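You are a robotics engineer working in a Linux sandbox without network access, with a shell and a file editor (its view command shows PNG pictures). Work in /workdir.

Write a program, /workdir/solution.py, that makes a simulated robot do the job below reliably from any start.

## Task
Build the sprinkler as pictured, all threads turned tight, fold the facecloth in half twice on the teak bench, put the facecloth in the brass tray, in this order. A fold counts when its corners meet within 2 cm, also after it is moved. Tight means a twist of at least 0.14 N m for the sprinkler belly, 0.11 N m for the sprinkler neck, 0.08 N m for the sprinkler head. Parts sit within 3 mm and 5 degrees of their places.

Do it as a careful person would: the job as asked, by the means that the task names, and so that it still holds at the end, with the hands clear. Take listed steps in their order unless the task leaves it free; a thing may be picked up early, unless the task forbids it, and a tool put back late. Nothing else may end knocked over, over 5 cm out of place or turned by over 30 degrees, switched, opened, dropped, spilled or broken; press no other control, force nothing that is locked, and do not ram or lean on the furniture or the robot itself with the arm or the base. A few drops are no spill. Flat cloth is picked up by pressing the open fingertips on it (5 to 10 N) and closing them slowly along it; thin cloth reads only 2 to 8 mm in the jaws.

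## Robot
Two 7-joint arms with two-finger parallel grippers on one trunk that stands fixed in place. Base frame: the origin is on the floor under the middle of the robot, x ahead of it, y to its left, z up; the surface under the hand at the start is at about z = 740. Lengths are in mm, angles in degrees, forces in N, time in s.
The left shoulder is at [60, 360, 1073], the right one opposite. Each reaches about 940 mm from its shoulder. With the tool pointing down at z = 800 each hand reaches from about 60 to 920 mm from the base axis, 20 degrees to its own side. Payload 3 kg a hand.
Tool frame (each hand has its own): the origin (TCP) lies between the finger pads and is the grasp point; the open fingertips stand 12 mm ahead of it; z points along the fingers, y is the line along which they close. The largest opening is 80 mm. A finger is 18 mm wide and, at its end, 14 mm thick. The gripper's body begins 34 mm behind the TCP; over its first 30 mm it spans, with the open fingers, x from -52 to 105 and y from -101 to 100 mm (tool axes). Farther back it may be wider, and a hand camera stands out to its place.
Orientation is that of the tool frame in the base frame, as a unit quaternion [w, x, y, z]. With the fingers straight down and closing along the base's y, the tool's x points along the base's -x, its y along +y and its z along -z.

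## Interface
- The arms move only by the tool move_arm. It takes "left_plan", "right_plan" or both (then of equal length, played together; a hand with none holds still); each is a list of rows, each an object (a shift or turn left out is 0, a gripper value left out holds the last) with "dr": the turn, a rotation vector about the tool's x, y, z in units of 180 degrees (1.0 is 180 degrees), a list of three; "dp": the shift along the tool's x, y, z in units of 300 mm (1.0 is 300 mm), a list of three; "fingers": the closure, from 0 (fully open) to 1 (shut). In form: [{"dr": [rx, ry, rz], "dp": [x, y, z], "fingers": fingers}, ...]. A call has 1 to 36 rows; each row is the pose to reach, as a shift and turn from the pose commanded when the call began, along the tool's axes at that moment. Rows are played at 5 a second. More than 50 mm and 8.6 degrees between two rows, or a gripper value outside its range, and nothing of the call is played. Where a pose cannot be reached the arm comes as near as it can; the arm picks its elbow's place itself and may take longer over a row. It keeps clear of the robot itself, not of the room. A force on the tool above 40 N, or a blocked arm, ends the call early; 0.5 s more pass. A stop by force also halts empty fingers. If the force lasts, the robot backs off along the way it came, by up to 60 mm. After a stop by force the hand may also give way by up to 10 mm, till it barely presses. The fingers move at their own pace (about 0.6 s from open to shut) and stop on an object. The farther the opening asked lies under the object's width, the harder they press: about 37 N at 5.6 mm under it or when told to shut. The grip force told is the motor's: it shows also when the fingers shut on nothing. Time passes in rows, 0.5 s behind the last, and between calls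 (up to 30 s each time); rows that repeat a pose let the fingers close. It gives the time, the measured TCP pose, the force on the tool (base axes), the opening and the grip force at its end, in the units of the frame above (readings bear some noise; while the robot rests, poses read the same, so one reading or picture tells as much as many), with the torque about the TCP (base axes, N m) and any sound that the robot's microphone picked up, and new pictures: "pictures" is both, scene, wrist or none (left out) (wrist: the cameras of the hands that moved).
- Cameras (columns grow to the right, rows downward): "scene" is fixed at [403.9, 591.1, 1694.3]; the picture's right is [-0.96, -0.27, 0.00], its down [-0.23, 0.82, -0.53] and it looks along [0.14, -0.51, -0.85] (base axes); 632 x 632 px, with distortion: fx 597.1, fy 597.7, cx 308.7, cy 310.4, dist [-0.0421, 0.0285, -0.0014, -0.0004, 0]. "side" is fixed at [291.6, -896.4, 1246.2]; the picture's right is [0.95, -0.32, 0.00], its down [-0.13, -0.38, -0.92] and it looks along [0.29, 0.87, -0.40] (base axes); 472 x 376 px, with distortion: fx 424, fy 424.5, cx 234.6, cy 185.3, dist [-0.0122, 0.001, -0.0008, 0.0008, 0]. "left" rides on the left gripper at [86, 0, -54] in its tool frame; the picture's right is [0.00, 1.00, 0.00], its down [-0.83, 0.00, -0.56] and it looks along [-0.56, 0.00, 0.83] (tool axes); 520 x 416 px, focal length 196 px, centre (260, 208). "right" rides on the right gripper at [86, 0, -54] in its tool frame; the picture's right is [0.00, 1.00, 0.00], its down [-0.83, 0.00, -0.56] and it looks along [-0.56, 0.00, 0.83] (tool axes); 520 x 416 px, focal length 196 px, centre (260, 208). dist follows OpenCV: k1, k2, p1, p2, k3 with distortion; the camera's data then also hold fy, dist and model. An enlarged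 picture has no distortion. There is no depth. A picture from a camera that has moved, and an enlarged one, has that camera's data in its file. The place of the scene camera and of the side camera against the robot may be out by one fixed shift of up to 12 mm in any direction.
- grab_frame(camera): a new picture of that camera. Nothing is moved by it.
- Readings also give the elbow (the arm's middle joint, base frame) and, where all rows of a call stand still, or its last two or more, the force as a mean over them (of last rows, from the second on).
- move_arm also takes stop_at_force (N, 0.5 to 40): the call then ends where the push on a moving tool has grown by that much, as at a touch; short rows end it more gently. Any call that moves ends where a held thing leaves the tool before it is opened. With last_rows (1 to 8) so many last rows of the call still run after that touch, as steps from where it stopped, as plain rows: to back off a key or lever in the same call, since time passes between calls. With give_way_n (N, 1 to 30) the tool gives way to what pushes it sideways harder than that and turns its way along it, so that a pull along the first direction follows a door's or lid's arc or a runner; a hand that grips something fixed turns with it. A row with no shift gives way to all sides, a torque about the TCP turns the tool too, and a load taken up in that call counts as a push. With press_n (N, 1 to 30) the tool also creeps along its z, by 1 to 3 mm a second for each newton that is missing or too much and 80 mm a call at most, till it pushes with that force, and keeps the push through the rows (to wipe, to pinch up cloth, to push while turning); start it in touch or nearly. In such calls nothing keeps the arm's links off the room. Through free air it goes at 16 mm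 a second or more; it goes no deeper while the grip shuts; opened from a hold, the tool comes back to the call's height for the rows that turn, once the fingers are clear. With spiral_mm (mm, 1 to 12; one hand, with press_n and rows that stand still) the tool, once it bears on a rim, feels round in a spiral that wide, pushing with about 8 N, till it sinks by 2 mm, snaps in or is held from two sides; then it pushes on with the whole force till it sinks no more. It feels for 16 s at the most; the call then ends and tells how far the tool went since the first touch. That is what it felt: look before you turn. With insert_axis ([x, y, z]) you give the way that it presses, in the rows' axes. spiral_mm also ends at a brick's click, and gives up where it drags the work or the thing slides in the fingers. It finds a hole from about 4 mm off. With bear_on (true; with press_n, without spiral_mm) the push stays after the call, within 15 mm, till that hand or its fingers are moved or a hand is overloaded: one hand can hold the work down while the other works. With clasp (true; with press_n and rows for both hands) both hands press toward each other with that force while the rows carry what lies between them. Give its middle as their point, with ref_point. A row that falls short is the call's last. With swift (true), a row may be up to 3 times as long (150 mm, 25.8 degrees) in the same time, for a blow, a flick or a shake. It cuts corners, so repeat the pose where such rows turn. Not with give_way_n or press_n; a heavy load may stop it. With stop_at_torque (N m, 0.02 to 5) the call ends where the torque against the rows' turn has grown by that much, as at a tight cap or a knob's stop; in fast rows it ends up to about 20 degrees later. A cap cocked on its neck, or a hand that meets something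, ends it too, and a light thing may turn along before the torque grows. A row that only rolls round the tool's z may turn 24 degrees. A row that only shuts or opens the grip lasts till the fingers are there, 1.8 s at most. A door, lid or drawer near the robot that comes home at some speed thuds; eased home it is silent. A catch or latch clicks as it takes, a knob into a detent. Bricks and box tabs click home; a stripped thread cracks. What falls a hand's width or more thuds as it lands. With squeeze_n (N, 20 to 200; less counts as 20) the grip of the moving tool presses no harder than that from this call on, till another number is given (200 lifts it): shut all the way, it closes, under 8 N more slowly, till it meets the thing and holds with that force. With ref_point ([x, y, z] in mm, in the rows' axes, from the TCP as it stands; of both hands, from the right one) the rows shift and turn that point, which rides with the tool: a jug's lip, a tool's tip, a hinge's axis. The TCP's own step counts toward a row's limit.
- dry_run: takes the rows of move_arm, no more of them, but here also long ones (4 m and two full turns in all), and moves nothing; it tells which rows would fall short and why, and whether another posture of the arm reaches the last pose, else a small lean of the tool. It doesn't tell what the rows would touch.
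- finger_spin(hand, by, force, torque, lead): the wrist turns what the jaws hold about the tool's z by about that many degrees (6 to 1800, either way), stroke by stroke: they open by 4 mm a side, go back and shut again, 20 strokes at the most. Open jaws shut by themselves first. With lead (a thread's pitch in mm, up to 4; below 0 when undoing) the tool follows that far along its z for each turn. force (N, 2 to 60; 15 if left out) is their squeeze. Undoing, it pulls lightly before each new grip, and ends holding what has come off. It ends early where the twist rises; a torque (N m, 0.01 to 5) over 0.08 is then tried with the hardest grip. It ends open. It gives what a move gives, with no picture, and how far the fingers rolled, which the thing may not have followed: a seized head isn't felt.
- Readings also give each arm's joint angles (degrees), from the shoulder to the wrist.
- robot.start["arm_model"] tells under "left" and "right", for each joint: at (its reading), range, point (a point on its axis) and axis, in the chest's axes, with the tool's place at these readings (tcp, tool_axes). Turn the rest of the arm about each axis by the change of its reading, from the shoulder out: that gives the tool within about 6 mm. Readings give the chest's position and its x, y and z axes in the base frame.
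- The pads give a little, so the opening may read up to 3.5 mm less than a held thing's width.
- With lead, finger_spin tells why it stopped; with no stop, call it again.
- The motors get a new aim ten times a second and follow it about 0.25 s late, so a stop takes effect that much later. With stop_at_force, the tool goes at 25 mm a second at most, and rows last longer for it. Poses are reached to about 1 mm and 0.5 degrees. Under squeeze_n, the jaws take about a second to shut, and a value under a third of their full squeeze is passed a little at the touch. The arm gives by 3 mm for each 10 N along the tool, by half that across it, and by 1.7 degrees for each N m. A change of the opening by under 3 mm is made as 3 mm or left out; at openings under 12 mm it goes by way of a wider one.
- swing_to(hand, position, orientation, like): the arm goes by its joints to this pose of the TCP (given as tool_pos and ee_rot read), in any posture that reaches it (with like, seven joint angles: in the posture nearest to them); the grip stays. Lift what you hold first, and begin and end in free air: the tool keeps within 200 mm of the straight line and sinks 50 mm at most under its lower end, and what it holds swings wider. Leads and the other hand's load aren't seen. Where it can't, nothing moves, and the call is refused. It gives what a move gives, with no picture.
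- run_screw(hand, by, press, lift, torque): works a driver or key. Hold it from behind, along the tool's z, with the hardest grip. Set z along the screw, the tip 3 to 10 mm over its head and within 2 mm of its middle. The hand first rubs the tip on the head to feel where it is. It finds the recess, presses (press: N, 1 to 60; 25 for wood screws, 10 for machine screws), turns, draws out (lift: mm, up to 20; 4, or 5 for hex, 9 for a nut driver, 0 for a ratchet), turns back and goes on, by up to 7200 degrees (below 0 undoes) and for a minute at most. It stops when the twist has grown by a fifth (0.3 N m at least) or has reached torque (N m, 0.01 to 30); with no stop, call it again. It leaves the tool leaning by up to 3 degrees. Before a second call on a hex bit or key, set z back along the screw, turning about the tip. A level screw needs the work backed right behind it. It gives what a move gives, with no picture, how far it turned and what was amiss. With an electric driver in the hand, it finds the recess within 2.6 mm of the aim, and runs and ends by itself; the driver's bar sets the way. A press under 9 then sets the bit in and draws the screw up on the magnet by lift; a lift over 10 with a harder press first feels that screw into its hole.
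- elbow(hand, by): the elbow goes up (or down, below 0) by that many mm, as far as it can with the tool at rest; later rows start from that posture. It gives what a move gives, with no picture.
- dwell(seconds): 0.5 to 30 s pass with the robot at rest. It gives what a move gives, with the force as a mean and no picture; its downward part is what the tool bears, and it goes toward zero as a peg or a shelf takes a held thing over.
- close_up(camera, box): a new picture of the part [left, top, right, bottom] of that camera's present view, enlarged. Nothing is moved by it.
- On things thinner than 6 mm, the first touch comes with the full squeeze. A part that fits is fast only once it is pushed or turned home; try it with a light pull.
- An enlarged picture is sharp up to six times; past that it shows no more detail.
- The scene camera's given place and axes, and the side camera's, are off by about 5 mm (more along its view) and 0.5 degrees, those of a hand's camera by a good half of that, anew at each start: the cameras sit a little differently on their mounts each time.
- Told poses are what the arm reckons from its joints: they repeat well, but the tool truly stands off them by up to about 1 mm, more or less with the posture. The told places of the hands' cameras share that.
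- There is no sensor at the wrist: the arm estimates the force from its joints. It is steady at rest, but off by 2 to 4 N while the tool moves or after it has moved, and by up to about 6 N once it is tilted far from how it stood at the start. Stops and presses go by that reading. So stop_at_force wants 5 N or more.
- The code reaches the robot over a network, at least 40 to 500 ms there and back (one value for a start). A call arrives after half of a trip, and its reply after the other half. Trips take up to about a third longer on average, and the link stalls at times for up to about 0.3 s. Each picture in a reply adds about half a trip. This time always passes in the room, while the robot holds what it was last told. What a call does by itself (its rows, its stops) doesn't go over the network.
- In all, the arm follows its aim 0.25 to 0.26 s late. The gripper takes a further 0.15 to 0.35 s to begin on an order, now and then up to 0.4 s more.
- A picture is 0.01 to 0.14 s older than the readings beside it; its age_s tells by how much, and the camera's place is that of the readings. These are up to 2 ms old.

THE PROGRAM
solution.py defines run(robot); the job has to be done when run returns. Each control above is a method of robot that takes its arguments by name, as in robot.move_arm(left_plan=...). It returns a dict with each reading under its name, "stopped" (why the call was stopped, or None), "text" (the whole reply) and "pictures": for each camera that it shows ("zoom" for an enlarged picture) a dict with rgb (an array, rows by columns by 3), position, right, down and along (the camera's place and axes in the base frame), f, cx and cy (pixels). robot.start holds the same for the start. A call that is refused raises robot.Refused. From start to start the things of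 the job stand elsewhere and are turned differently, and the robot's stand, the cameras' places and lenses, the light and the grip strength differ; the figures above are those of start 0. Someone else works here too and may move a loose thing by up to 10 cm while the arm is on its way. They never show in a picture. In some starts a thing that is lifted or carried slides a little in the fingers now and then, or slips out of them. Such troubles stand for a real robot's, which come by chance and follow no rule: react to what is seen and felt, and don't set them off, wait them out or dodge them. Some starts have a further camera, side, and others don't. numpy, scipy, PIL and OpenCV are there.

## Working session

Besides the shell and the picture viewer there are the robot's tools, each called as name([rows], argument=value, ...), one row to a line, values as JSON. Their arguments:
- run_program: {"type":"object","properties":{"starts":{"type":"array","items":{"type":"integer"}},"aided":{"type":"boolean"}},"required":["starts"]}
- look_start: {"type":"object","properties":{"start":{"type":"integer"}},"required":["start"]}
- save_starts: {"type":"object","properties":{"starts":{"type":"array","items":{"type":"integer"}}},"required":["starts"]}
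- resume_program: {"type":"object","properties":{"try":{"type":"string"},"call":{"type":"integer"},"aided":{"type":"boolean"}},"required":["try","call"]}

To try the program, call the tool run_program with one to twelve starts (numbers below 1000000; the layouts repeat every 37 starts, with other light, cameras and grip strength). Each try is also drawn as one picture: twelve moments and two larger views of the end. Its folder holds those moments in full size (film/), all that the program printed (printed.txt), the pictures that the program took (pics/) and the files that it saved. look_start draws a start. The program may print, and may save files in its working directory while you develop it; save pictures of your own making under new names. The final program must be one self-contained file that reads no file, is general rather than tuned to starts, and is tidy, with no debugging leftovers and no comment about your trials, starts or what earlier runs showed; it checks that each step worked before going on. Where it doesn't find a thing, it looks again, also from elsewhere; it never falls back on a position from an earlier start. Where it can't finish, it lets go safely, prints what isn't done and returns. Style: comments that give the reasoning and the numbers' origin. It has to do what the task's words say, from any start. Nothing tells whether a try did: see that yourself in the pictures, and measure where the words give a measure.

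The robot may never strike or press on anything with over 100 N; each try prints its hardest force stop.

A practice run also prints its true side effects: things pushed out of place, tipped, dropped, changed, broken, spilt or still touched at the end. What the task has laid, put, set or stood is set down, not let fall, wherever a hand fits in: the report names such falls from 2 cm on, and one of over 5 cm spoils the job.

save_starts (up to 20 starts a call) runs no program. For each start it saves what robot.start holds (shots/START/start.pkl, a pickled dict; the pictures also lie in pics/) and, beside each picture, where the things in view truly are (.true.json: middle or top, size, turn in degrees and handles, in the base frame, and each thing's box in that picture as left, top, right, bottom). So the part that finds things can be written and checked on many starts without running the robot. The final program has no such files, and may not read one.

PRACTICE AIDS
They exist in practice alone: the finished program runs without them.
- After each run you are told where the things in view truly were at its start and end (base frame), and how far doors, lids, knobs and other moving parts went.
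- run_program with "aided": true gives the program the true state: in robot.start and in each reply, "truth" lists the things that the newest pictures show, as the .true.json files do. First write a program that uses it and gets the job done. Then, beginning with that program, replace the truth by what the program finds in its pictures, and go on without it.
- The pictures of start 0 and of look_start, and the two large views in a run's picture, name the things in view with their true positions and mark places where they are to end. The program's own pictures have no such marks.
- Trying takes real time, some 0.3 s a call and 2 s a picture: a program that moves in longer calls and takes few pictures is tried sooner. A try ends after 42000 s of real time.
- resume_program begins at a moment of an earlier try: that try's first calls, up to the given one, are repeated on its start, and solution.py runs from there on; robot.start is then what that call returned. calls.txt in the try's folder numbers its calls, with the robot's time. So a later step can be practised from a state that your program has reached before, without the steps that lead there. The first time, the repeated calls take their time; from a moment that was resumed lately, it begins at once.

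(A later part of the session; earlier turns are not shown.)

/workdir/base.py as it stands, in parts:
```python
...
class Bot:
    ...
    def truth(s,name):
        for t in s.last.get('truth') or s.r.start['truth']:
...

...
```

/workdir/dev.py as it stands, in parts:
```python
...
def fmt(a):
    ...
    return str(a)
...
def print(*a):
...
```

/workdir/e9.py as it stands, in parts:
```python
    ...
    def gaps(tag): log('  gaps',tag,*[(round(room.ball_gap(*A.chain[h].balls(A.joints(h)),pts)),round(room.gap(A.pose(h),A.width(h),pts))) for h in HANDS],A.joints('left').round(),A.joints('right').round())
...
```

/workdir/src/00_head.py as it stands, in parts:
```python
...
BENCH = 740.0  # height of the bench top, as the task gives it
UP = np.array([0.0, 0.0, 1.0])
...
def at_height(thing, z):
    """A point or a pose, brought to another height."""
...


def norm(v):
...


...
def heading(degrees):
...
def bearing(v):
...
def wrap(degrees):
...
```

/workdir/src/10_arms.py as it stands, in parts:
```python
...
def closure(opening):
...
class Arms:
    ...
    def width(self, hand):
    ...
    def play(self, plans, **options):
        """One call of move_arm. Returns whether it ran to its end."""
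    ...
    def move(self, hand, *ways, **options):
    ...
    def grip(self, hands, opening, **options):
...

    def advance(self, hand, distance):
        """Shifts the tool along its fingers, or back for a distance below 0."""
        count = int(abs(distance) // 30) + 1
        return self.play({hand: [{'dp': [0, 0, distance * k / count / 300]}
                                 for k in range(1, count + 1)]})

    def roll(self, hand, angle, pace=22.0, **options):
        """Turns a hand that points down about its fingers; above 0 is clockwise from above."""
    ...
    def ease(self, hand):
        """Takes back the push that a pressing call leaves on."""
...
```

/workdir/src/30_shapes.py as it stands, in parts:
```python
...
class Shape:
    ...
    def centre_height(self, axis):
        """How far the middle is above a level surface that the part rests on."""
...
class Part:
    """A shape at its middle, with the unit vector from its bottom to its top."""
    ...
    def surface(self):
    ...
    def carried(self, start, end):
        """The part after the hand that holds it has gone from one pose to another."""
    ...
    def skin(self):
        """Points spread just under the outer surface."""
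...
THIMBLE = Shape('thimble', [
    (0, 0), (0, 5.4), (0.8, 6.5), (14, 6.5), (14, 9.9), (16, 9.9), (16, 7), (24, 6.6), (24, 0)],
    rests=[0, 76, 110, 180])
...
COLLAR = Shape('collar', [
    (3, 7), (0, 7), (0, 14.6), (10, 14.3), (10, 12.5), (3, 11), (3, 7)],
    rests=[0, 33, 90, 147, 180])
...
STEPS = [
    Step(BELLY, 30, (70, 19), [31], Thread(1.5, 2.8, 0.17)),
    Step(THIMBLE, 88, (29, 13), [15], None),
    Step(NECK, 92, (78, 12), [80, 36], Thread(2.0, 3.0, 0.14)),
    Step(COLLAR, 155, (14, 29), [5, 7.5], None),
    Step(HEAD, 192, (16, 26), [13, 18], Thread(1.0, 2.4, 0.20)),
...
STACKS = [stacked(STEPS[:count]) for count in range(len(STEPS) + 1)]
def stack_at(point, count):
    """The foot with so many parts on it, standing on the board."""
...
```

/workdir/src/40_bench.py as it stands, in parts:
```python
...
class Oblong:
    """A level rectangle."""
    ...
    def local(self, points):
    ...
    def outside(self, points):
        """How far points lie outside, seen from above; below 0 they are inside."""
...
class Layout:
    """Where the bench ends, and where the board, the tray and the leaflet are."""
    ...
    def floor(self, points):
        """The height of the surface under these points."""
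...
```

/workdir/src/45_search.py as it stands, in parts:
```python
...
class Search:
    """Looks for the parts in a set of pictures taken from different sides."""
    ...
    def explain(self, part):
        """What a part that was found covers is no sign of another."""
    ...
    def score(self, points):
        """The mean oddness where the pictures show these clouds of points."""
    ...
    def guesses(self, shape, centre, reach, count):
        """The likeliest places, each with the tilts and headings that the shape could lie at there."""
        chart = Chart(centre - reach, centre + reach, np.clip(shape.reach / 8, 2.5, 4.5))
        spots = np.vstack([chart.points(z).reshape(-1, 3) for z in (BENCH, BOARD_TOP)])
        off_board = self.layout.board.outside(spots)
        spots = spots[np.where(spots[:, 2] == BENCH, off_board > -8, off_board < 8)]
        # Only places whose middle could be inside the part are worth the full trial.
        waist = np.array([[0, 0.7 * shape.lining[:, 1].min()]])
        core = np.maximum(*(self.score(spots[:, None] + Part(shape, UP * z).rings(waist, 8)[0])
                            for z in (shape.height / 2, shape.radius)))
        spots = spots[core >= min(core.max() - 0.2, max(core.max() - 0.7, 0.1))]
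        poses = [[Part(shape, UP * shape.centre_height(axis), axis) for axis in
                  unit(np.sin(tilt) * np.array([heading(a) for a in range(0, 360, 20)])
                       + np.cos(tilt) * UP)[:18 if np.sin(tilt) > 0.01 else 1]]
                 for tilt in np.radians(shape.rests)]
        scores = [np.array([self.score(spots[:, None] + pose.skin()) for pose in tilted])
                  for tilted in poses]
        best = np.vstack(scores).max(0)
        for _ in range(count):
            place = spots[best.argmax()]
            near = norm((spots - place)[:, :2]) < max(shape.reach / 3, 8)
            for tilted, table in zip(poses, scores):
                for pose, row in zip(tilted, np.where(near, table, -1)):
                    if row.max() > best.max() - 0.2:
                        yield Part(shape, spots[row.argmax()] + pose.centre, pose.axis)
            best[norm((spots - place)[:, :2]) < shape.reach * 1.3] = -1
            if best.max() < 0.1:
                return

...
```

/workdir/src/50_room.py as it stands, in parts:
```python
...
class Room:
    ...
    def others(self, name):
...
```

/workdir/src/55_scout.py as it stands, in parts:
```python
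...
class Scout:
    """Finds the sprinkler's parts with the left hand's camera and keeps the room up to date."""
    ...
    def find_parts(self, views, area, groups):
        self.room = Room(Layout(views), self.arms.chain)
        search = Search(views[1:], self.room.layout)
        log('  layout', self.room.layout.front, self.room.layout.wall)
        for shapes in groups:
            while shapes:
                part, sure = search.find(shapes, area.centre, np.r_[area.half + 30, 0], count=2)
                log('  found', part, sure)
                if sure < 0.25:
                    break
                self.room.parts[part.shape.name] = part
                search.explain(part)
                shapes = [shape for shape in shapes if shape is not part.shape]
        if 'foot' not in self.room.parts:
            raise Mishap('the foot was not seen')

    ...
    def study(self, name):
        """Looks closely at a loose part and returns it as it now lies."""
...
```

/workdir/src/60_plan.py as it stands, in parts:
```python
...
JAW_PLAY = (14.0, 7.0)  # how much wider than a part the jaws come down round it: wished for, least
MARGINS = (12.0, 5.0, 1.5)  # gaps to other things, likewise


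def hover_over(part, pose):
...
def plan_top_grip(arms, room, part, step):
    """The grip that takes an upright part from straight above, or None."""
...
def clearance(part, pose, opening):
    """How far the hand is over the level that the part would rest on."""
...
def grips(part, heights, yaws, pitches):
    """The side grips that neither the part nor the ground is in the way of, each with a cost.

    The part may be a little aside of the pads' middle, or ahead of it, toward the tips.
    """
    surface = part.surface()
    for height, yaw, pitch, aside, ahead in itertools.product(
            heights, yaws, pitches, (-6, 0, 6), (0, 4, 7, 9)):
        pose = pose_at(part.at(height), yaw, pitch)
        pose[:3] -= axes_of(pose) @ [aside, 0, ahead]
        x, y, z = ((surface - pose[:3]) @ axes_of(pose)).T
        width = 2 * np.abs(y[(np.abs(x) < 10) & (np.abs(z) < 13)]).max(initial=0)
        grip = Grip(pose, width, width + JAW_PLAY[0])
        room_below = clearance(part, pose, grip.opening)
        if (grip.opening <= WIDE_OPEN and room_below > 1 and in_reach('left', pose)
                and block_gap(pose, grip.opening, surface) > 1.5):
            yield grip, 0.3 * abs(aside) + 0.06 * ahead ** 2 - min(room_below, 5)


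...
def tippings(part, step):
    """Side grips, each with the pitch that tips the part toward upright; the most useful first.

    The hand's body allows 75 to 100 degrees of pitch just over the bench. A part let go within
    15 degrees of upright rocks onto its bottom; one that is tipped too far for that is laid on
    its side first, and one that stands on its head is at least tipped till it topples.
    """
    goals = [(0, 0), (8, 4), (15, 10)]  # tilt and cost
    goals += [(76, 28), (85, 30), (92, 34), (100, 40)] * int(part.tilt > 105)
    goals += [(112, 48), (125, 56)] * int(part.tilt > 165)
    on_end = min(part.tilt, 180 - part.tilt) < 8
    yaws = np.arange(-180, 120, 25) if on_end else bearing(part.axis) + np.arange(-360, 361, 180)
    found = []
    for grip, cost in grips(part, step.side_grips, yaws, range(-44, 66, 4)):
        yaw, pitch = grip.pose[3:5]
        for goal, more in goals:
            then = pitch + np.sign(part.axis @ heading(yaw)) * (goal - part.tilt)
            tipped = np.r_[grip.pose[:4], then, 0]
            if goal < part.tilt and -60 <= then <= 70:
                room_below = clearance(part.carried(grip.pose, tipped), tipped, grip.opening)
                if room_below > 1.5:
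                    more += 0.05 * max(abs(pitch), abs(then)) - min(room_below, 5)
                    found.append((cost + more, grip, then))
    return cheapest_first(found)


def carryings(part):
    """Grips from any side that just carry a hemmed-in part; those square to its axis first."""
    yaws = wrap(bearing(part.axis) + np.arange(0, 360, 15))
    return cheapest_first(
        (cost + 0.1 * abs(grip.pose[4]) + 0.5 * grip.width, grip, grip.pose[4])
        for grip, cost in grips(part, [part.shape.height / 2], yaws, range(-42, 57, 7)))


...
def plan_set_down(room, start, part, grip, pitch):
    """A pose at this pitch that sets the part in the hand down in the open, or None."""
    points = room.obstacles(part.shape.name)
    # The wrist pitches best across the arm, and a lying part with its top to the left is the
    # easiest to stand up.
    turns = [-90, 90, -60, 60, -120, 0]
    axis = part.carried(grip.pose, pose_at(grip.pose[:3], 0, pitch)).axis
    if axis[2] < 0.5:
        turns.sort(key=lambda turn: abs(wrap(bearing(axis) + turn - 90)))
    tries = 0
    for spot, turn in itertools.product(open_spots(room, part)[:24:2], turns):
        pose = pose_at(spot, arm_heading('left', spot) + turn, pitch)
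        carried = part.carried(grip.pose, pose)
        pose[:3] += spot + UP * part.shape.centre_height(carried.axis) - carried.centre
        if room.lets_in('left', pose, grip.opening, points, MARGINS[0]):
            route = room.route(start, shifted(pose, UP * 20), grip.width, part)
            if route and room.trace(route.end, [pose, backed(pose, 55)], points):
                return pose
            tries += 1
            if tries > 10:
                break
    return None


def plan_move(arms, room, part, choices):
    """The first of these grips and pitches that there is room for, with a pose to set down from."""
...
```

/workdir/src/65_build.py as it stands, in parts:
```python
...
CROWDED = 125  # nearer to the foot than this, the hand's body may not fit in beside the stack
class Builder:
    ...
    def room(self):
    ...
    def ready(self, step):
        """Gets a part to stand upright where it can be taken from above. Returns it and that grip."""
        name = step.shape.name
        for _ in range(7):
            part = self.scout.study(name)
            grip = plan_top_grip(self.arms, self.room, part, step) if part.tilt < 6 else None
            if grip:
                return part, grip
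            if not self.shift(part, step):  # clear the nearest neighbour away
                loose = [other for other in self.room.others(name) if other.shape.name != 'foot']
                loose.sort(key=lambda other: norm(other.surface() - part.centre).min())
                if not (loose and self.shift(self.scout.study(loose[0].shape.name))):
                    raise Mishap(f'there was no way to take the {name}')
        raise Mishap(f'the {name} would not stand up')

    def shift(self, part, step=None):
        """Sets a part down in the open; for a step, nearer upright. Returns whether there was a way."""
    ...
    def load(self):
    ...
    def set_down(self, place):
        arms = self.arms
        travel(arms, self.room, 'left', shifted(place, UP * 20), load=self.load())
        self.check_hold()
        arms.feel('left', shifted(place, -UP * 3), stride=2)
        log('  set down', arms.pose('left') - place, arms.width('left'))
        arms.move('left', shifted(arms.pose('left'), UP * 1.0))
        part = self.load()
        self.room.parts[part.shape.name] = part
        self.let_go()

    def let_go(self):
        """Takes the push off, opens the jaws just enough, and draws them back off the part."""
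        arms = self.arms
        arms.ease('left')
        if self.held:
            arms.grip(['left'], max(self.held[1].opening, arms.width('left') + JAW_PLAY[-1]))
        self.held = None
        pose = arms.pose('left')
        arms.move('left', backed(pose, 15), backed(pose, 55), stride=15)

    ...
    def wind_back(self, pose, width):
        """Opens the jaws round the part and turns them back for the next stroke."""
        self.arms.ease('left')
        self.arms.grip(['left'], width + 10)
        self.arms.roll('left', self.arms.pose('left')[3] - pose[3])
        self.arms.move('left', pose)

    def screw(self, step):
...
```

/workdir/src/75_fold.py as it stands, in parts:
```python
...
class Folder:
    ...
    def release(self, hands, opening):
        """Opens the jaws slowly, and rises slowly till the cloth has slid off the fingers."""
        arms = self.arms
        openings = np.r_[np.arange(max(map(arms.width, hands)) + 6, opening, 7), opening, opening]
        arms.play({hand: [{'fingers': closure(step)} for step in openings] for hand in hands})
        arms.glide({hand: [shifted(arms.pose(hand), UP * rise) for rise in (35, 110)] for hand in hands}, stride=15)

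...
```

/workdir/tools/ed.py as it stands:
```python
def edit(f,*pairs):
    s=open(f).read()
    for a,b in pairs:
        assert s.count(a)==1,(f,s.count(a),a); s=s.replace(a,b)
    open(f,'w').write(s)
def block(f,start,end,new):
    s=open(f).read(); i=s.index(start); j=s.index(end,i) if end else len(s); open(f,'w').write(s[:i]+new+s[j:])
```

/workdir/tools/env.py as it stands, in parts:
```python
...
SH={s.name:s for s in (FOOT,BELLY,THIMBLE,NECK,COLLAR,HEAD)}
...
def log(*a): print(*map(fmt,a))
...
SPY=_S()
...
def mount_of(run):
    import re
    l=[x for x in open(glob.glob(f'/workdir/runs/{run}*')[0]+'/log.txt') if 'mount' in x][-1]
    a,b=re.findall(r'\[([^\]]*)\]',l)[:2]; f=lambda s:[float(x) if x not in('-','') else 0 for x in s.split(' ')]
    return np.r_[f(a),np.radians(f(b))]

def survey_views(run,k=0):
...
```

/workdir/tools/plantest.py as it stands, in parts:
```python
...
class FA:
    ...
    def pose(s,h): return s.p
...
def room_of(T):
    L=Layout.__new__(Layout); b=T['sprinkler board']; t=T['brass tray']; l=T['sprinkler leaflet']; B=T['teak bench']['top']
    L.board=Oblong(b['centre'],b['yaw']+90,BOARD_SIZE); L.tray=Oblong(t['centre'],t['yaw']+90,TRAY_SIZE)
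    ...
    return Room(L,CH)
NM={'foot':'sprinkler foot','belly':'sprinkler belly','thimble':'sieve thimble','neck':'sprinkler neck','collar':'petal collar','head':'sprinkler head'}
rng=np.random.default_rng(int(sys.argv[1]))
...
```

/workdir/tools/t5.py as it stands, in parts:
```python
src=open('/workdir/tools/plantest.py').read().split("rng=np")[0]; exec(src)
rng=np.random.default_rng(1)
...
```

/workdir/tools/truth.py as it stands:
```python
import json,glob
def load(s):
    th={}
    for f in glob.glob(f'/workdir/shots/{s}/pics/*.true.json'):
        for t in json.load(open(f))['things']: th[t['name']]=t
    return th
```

View /workdir/v/a.png

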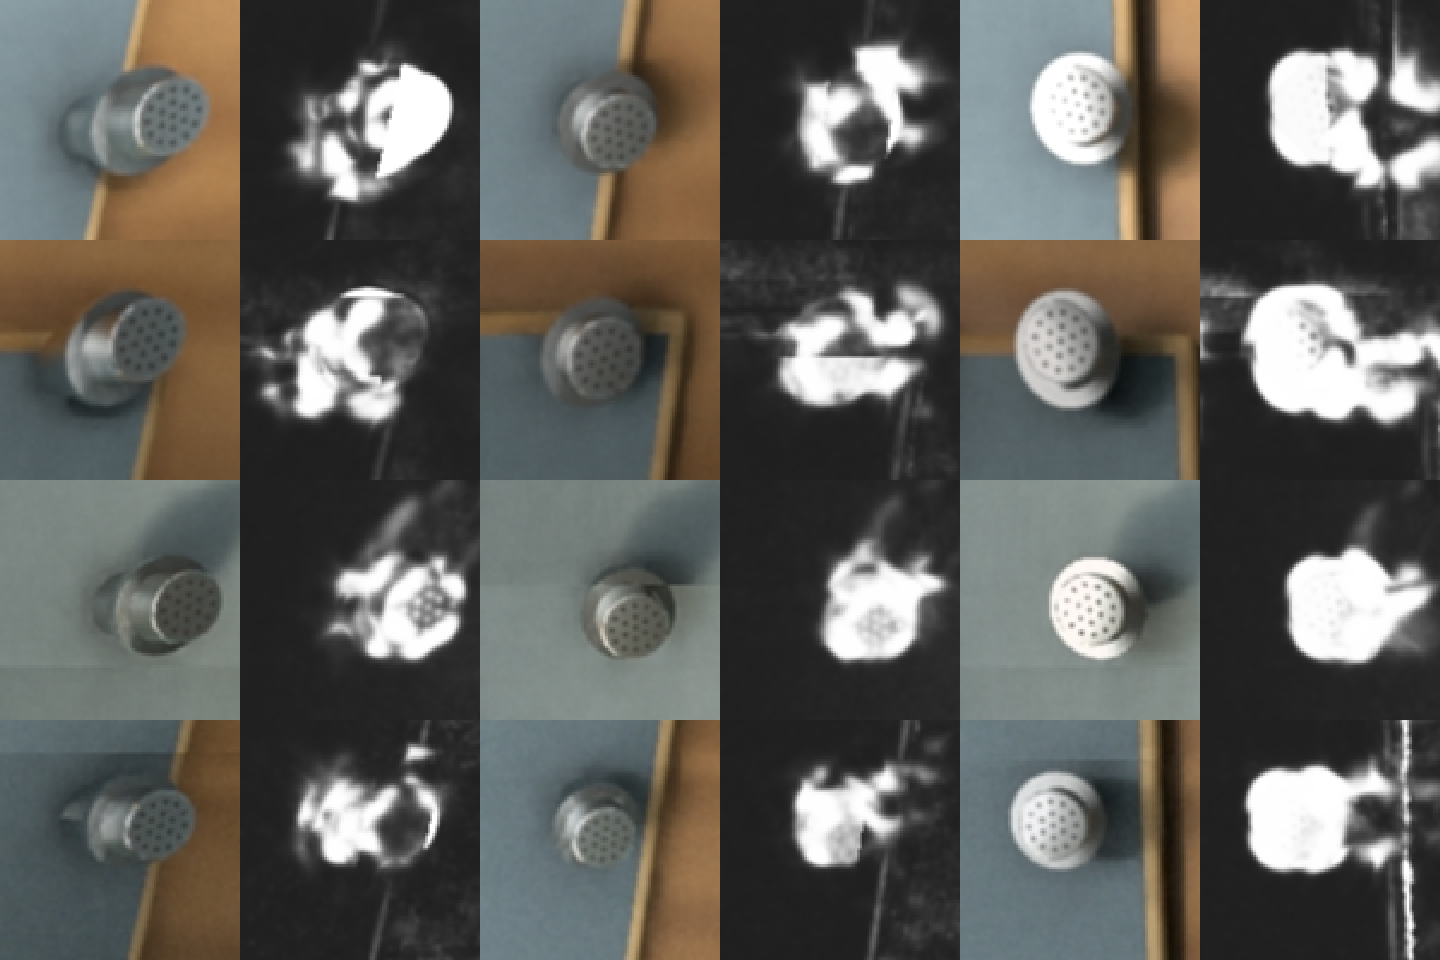

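```bash
cd /workdir && sed -i "s/if 'mount' in x\]\[-1\]/if 'mount' in x and 'right' not in x][-1]/" tools/env.py && cat > /tmp/od2.py <<'E'
exec(open('/workdir/tools/env.py').read())
for run in sys.argv[1:]:
    V=survey_views(run); L=Layout(V); S=Search(V[1:],L); T=SPY.truth; t=T['thimble']
    import re
    for l in open(glob.glob(f'/workdir/runs/{run}')[0]+'/log.txt').read().split('mount')[1].split('\n')[2:8]:
        m=re.search(r'found (\w+)\[([-\d ]+)\] t(\d+) az(-?\d+)',l)
        if m and m[1]!='thimble':
            ti=np.radians(float(m[3])); S.explain(Part(SH[m[1]],list(map(float,m[2].split())),np.sin(ti)*heading(float(m[4]))+np.cos(ti)*UP))
    G=list(S.guesses(THIMBLE,L.board.centre+[-20,0,0],np.array([240,240,0]),8)); places=[]
    for g in G:
        if all(norm(g.centre-p[0])>18 for p in places): places.append((g.centre,S.score(g.skin()),L.tray.outside(g.centre)))
    print(run[4:],len(G),' '.join(('*' if norm(p[0]-t['centre'])<14 else '')+'%.2f/%d'%p[1:] for p in places))
E
python3 /tmp/od2.py $(cd runs; ls -d 050_start*)
```

```text
start10 304 0.78/34 0.61/51 0.63/14 0.57/31 0.54/28
start11 247 *0.94/285 0.45/231 0.40/117 0.19/239 0.33/187 0.31/79 0.20/260
start17 176 *0.79/250 0.30/10 0.17/9 0.11/273
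start18 234 *0.87/175 0.23/14 0.26/15 0.16/32 0.18/33 0.12/12 0.15/9
start19 275 *0.90/66 0.84/17 0.74/16 0.58/13 0.52/46
start2 304 0.73/18 0.78/32 *0.62/299 0.55/16 0.58/52 0.50/86 0.61/15
start23 304 *0.99/71 0.50/15 0.41/20 0.30/16 0.27/15 0.29/17
start29 280 *0.91/143 0.77/15 0.77/36 0.68/51 0.67/18 0.63/21 0.63/17
start30 274 *0.85/244 0.62/25 0.49/17 0.47/50 0.35/16
start35 295 *0.94/229 0.57/13 0.52/16 0.39/43 0.37/25 0.38/16 0.35/28
start5 247 *0.75/236 0.58/13 0.44/14 0.30/32 0.30/13
start6 299 0.86/14 0.70/11 *0.82/263 0.70/19 0.64/38 0.63/425 0.67/28
```

```bash
cd /workdir && python3 - <<'E'
exec(open('tools/ed.py').read())
edit('src/45_search.py',
("        spots = spots[core >= min(core.max() - 0.2, max(core.max() - 0.7, 0.1))]\n",
 "        spots = spots[core >= min(core.max() - 0.2, 0.3 if shape.reach > 30 else -0.1)]\n"),
("        best = np.vstack(scores).max(0)\n",
'''        # The brass tray throws a wide glow on the bench, whereas a part has plain ground round it.
        around = self.score(spots[:, None] + (shape.reach + 8) * heading(np.arange(0, 360, 20)))
        scores = [table - np.maximum(around + 0.5, 0) / 2 for table in scores]
        best = np.vstack(scores).max(0)
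'''))
E
time python3 /tmp/od2.py $(cd runs; ls -d 050_start*)
```

```text
start10 301 *0.53/291 0.77/36 0.34/93 0.65/14 0.56/33 0.58/54 0.52/31
start11 299 *0.94/285 0.45/231 0.40/117 0.18/239 0.31/79 0.20/260 0.29/187
start17 176 *0.79/250 0.13/81 0.30/12 0.07/204
start18 6 *0.87/175
start19 270 *0.90/66 0.84/17 0.70/14 0.57/13 0.28/53 0.51/46 0.41/72
start2 301 *0.62/299 0.66/14 0.78/32 0.33/128 0.53/15 0.70/17 0.54/47 0.42/59
start23 190 *0.99/71 0.50/15 0.40/22 0.20/241
start29 276 *0.91/143 0.67/17 0.76/14 0.74/39 0.43/93 0.63/55 0.71/20 0.62/26
start30 273 *0.85/244 0.30/99 0.62/25 0.31/16 0.46/52 0.46/15 0.25/57 0.18/109
start35 293 *0.94/229 0.56/13 0.31/139 0.31/85 0.52/16 0.22/147 0.38/16 0.18/160
start5 172 *0.75/236 0.58/13 0.30/13 0.10/53
start6 299 *0.82/263 0.85/14 0.80/13 0.48/92 0.61/420 0.56/67 0.58/395
real	1m46.568s
user	1m49.222s
sys	0m1.495s
```

```bash
cd /workdir && sed -i 's/np.r_\[area.half + 30, 0\], count=2)/np.r_[area.half + 30, 0], count=3)/' src/55_scout.py && cat > tools/survall.py <<'E'
# survall.py run...: first survey of each run through Scout.find_parts
exec(open('/workdir/tools/env.py').read())
def log(*a): pass
class A: chain=None
for run in sys.argv[1:]:
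    try: V=survey_views(run)
    except Exception as e: print(run,repr(e)); continue
    S=Scout(A,None); b=Layout(V).board; t0=time.time(); loose=[s.shape for s in STEPS]
    S.find_parts(V,Oblong(b.centre+[-20,0,0],0,(420,420)),[[STACKS[0]]]+[[s] for s in loose if s.reach>30]+[[s for s in loose if s.reach<=30]])
    print(run,round(time.time()-t0),[n for n in SH if n not in S.room.parts],[fmt(p) for n,p in S.room.parts.items() if n in SPY.truth and (norm(p.centre-SPY.truth[n]['centre'])>6 or abs(p.tilt-SPY.truth[n]['tilt'])>12)],flush=True)
E
(python3 tools/survall.py $(cd runs; ls -d 050_start*) > /tmp/s1.txt 2>&1 &) ; timeout 560 python3 tools/survall.py $(cd runs; ls -d 026_start*) > /tmp/s2.txt 2>&1; sleep 45; cat /tmp/s1.txt /tmp/s2.txt
```

```text
Still running in the background as job /tmp/bash_jobs.1000/5242b1ec51ed (pid 18784).
```

```bash
sleep 30; cat /tmp/s1.txt /tmp/s2.txt
```

```text
050_start10 57 [] []
050_start11 49 [] []
050_start17 48 [] []
050_start18 50 [] []
050_start19 53 [] []
050_start2 59 [] []
050_start23 57 [] []
050_start29 54 [] []
050_start30 58 [] []
050_start35 56 [] []
050_start5 55 [] []
026_start11 52 [] []
026_start12 48 [] []
026_start13 50 [] []
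026_start15 59 [] []
026_start21 52 [] []
026_start23 57 [] []
026_start35 55 [] []
026_start4 58 [] []
026_start8 58 [] ['head[297 165 750] t0 az33 err[1.3 0.59 -3.3]/180']
```

```bash
cd /workdir && cat > tools/droptest.py <<'E'
# droptest.py seed n name [tilts]: a part dropped anywhere in a rest pose; can the planner stand it up?
exec(open('/workdir/tools/plantest.py').read().split("NM={")[0])
rng=np.random.default_rng(int(sys.argv[1])); name=sys.argv[3]; k=[s.shape.name for s in STEPS].index(name); step=STEPS[k]; sh=step.shape
FLAT={'collar':[0,90,180],'head':[0,75,134,180],'thimble':[0,76,110,180],'neck':[0,96],'belly':[0,99,125]}[name]
def settle(q):
    rest=min(FLAT,key=lambda r:abs(r-q.tilt))
    if name=='collar': rest=0 if q.tilt<66 else 90 if q.tilt<108 else 180
    ax=np.sin(np.radians(rest))*heading(bearing(q.axis))+np.cos(np.radians(rest))*UP
    return Part(sh,at_height(q.centre,R.layout.floor(q.centre)+sh.centre_height(ax)),ax)
bad=0
for it in range(int(sys.argv[2])):
    T=truth.load(int(rng.integers(37)))
    if 'sprinkler leaflet' not in T: continue
    R=room_of(T); L=R.layout; R.parts['foot']=stack_at(np.array(T['sprinkler foot']['centre']),k); tilt=rng.choice(list(map(int,sys.argv[4].split(','))))
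    while True:
        c=np.array([rng.uniform(L.front+40,L.board.centre[0]+160),rng.uniform(L.board.centre[1]-120,L.wall-120),BENCH]); az=rng.uniform(0,360); o=L.board.outside(c)
        if norm((c-R.parts['foot'].centre)[:2])<70 or L.tray.outside(c)<30: continue
        if tilt in FLAT and abs(o)>sh.reach: break
        if tilt not in FLAT and 1<o<4:
            loc=L.board.local(c); i=np.argmax(np.abs(loc)-L.board.half); az=bearing(L.board.axes[i]*np.sign(loc[i]))+180*(tilt>90); break
    ax=np.sin(np.radians(tilt))*heading(az)+np.cos(np.radians(tilt))*UP
    R.parts[name]=Part(sh,at_height(c,L.floor(c)+sh.centre_height(ax)),ax); s=f'{tilt} {fmt(c[:2].round())} az{az:.0f} foot{norm((c-R.parts["foot"].centre)[:2]):.0f} '; t0=time.time()
    for _ in range(6):
        p=R.parts[name]
        if p.tilt<5 and plan_top_grip(FA(p),R,p,step) is not None: break
        plan=(p.tilt>=6 and plan_move(FA(p),R,p,tippings(p,step))) or plan_move(FA(p),R,p,carryings(p))
        if not plan: s+=' FAIL'; bad+=1; break
        tn,pl=plan; q=p.carried(tn.pose,pl); s+=f'>({tn.pose[4]:.0f},{pl[4]:.0f},w{tn.width:.0f},h{q.centre[2]-sh.centre_height(q.axis)-L.floor(q.centre):.0f}){q.tilt:.0f}'
        R.parts[name]=settle(q)
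    else: s+=' LOOP'; bad+=1
    print(s,round(time.time()-t0),flush=True)
print('bad',bad)
E
(timeout 500 python3 tools/droptest.py 1 10 collar 90,180 > /tmp/d1.txt 2>&1 &); timeout 500 python3 tools/droptest.py 2 8 collar 136,147,33 > /tmp/d2.txt 2>&1; sleep 20; cat /tmp/d1.txt /tmp/d2.txt
```

```text
180 [407 473] az10 foot199 >(-24,44,w29,h0)112>(-24,44,w29,h0)112>(-24,44,w29,h0)112>(-24,44,w29,h0)112>(-24,44,w29,h0)112>(-24,44,w29,h0)112 LOOP 6
180 [507 282] az175 foot108 >(-24,44,w29,h0)112>(-24,44,w29,h0)112>(-24,44,w29,h0)112>(-24,44,w29,h0)112>(-24,44,w29,h0)112>(-24,44,w29,h0)112 LOOP 7
180 [414 221] az349 foot98 >(0,0,w29,h0)180>(-24,44,w29,h0)112>(-24,44,w29,h0)112>(-24,44,w29,h0)112>(-24,44,w29,h0)112>(-24,44,w29,h0)112 LOOP 7
90 [699 398] az94 foot265 >(-32,50,w29,h0)8 1
180 [532 579] az53 foot284 >(-24,44,w29,h0)112>(-24,44,w29,h0)112>(-24,44,w29,h0)112>(-24,44,w29,h0)112>(-24,44,w29,h0)112>(-24,44,w29,h0)112 LOOP 6
180 [651 636] az316 foot391 >(-24,44,w29,h0)112>(-24,44,w29,h0)112>(-24,44,w29,h0)112>(-24,44,w29,h0)112>(-24,44,w29,h0)112>(-24,44,w29,h0)112 LOOP 5
180 [612 623] az101 foot380 >(-24,44,w29,h0)112>(-4,51,w29,h0)125>(-4,51,w29,h0)125>(-24,44,w29,h0)112>(-24,44,w29,h0)112>(-24,44,w29,h0)112 LOOP 5
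180 [423 438] az322 foot272 >(-24,44,w29,h0)112>(-24,44,w29,h0)112>(-24,44,w29,h0)112>(-24,44,w29,h0)112>(-24,44,w29,h0)112>(-24,44,w29,h0)112 LOOP 5
90 [677 618] az319 foot390 >(0,0,w10,h0)90>(-32,50,w29,h0)8 2
136 [369 248] az91 foot165 >(20,-31,w29,h0)85>(52,-30,w29,h0)8 3
33 [410 143] az-90 foot86 >(32,-1,w29,h0)0 1
136 [413 418] az270 foot107  FAIL 6
147 [337 194] az90 foot237  FAIL 3
136 [336 357] az0 foot222 >(14,14,w31,h0)136>(-24,44,w29,h0)112>(-24,44,w29,h0)112>(-24,44,w29,h0)112>(-24,44,w29,h0)112>(-24,44,w29,h0)112 LOOP 8
136 [631 242] az178 foot101 >(20,56,w29,h0)100>(-32,50,w29,h0)8 2
136 [470 194] az90 foot154 >(48,-12,w29,h0)76>(-32,50,w29,h0)8 2
bad 3
```

```bash
cd /workdir && python3 - <<'E'
exec(open('tools/ed.py').read())
edit('src/60_plan.py',
("MARGINS = (12.0, 5.0, 1.5)  # gaps to other things, likewise\n","MARGINS = (12.0, 5.0, 1.5)  # gaps to other things, likewise\nLITTLE_DROP = 6.0  # how far over the ground a part may be let go, where the hand gets no lower\n"),
("heights, yaws, pitches, (-6, 0, 6), (0, 4, 7, 9)):","heights, yaws, pitches, (-9, -6, 0, 6, 9), (0, 4, 7, 9)):"),
("yield grip, 0.3 * abs(aside) + 0.06 * ahead ** 2 - min(room_below, 5)","yield grip, 0.0085 * abs(aside) ** 3 + 0.06 * ahead ** 2 - min(room_below, 5)"),
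("    goals += [(112, 48), (125, 56)] * int(part.tilt > 165)\n","    goals += [(112, 60), (125, 68)] * int(part.tilt > 165)\n"),
('''                if room_below > 1.5:
                    more += 0.05 * max(abs(pitch), abs(then)) - min(room_below, 5)
''','''                if room_below > 1.5 - LITTLE_DROP:
                    more += 0.05 * max(abs(pitch), abs(then)) - min(room_below, 5) + 12 * (room_below < 1.5)
'''),
('''    yaws = wrap(bearing(part.axis) + np.arange(0, 360, 15))
''','''    yaws = wrap(bearing(part.axis) + np.arange(0, 360, 15))
    if part.shape is COLLAR:  # gripped by its faces, it would stick on the finger inside its cup
        yaws = yaws[np.abs(heading(yaws + 90) @ part.axis) < 0.4]
'''),
('''        pose[:3] += spot + UP * part.shape.centre_height(carried.axis) - carried.centre
''','''        room_below = clearance(carried, pose, grip.opening)
        drop = 4.5 - room_below if room_below < 1.5 else 0  # it is felt for down to 3 mm lower
        pose[:3] += spot + UP * (part.shape.centre_height(carried.axis) + drop) - carried.centre
'''))
edit('src/65_build.py',
('''                loose = [other for other in self.room.others(name) if other.shape.name != 'foot']
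                loose.sort(key=lambda other: norm(other.surface() - part.centre).min())
                if not (loose and self.shift(self.scout.study(loose[0].shape.name))):
''','''                gaps = {other.shape.name: norm(other.surface() - part.centre).min() for other in self.room.others(name)}
                near = sorted((other for other in gaps if other != 'foot' and gaps[other] < CROWDED), key=gaps.get)
                if not any(self.shift(self.scout.study(other)) for other in near):
'''),
('''        self.arms.ease('left')
        self.arms.grip(['left'], width + 10)
        self.arms.roll('left', self.arms.pose('left')[3] - pose[3])
        self.arms.move('left', pose)
''','''        arms = self.arms
        arms.ease('left')
        arms.grip(['left'], width + 16)
        # The pads may have slid down to a wider piece, which they would rub on their way round.
        arms.move('left', np.r_[pose[:3] + UP * 2, arms.pose('left')[3], 0, 0])
        arms.roll('left', arms.pose('left')[3] - pose[3])
        arms.move('left', pose)
'''),
('''            arms.grip(['left'], max(self.held[1].opening, arms.width('left') + JAW_PLAY[-1]))
''','''            arms.open_slowly(['left'], max(self.held[1].opening, arms.width('left') + JAW_PLAY[-1]), 4)
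'''))
edit('src/10_arms.py',
('''    def advance(self, hand, distance):''','''    def open_slowly(self, hands, opening, step):
        openings = np.r_[np.arange(max(map(self.width, hands)) + step, opening, step), opening, opening]
        self.play({hand: [{'fingers': closure(each)} for each in openings] for hand in hands})

    def advance(self, hand, distance):'''))
edit('src/75_fold.py',
('''        openings = np.r_[np.arange(max(map(arms.width, hands)) + 6, opening, 7), opening, opening]
        arms.play({hand: [{'fingers': closure(step)} for step in openings] for hand in hands})
''','''        arms.open_slowly(hands, opening, 7)
'''))
E
(timeout 500 python3 tools/droptest.py 1 10 collar 90,180 > /tmp/d1.txt 2>&1 &); timeout 500 python3 tools/droptest.py 2 14 collar 136,147,33 > /tmp/d2.txt 2>&1; sleep 10; cat /tmp/d1.txt /tmp/d2.txt
```

```text
180 [407 473] az10 foot199 >(52,-28,w29,h0)100>(52,-30,w29,h0)8 2
180 [629 295] az163 foot114 >(52,-28,w29,h0)100>(-32,50,w29,h0)8 2
90 [341 328] az270 foot144 >(14,14,w31,h0)90>(-32,50,w29,h0)8 3
180 [656 414] az195 foot339 >(52,-28,w29,h0)100>(44,-31,w29,h0)15 2
90 [441 247] az224 foot131 >(-28,54,w29,h0)8 1
90 [699 398] az94 foot265 >(-32,50,w29,h0)8 1
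180 [532 579] az53 foot284 >(52,-28,w29,h0)100>(0,0,w29,h0)90>(-32,50,w29,h0)8 3
180 [486 506] az69 foot377 >(52,-28,w29,h0)100>(40,-35,w29,h0)15 2
180 [376 522] az259 foot254 >(52,-28,w29,h0)100>(0,0,w29,h0)90>(-32,50,w29,h0)8 3
90 [481 606] az347 foot334 >(52,-30,w29,h0)8 1
bad 0
136 [369 248] az91 foot165 >(20,-31,w29,h0)85>(52,-30,w29,h0)8 2
33 [410 143] az-90 foot86 >(32,-1,w29,h0)0 1
136 [413 418] az270 foot107 >(-35,-35,w30,h0)136>(52,-28,w29,h0)100>(0,0,w29,h0)90>(-32,50,w29,h0)8 9
147 [337 194] az90 foot95 >(4,51,w29,h7)100>(-32,50,w29,h0)8 2
136 [336 357] az0 foot222 >(48,-12,w29,h0)76>(-32,50,w29,h0)8 2
136 [566 146] az90 foot76 >(42,42,w29,h0)136>(52,-28,w29,h0)100>(-32,50,w29,h0)8 6
33 [485 198] az-92 foot84 >(32,-1,w29,h0)0 1
136 [580 246] az91 foot155 >(-32,28,w29,h0)76>(-32,50,w29,h0)8 2
136 [346 368] az270 foot210 >(48,-12,w29,h0)76>(-32,50,w29,h0)8 2
147 [535 420] az270 foot157 >(16,-31,w29,h0)100>(44,-31,w29,h0)15 2
33 [381 420] az90 foot192 >(-32,1,w29,h0)0 1
33 [641 203] az0 foot187 >(24,-9,w29,h0)0 1
bad 0
```

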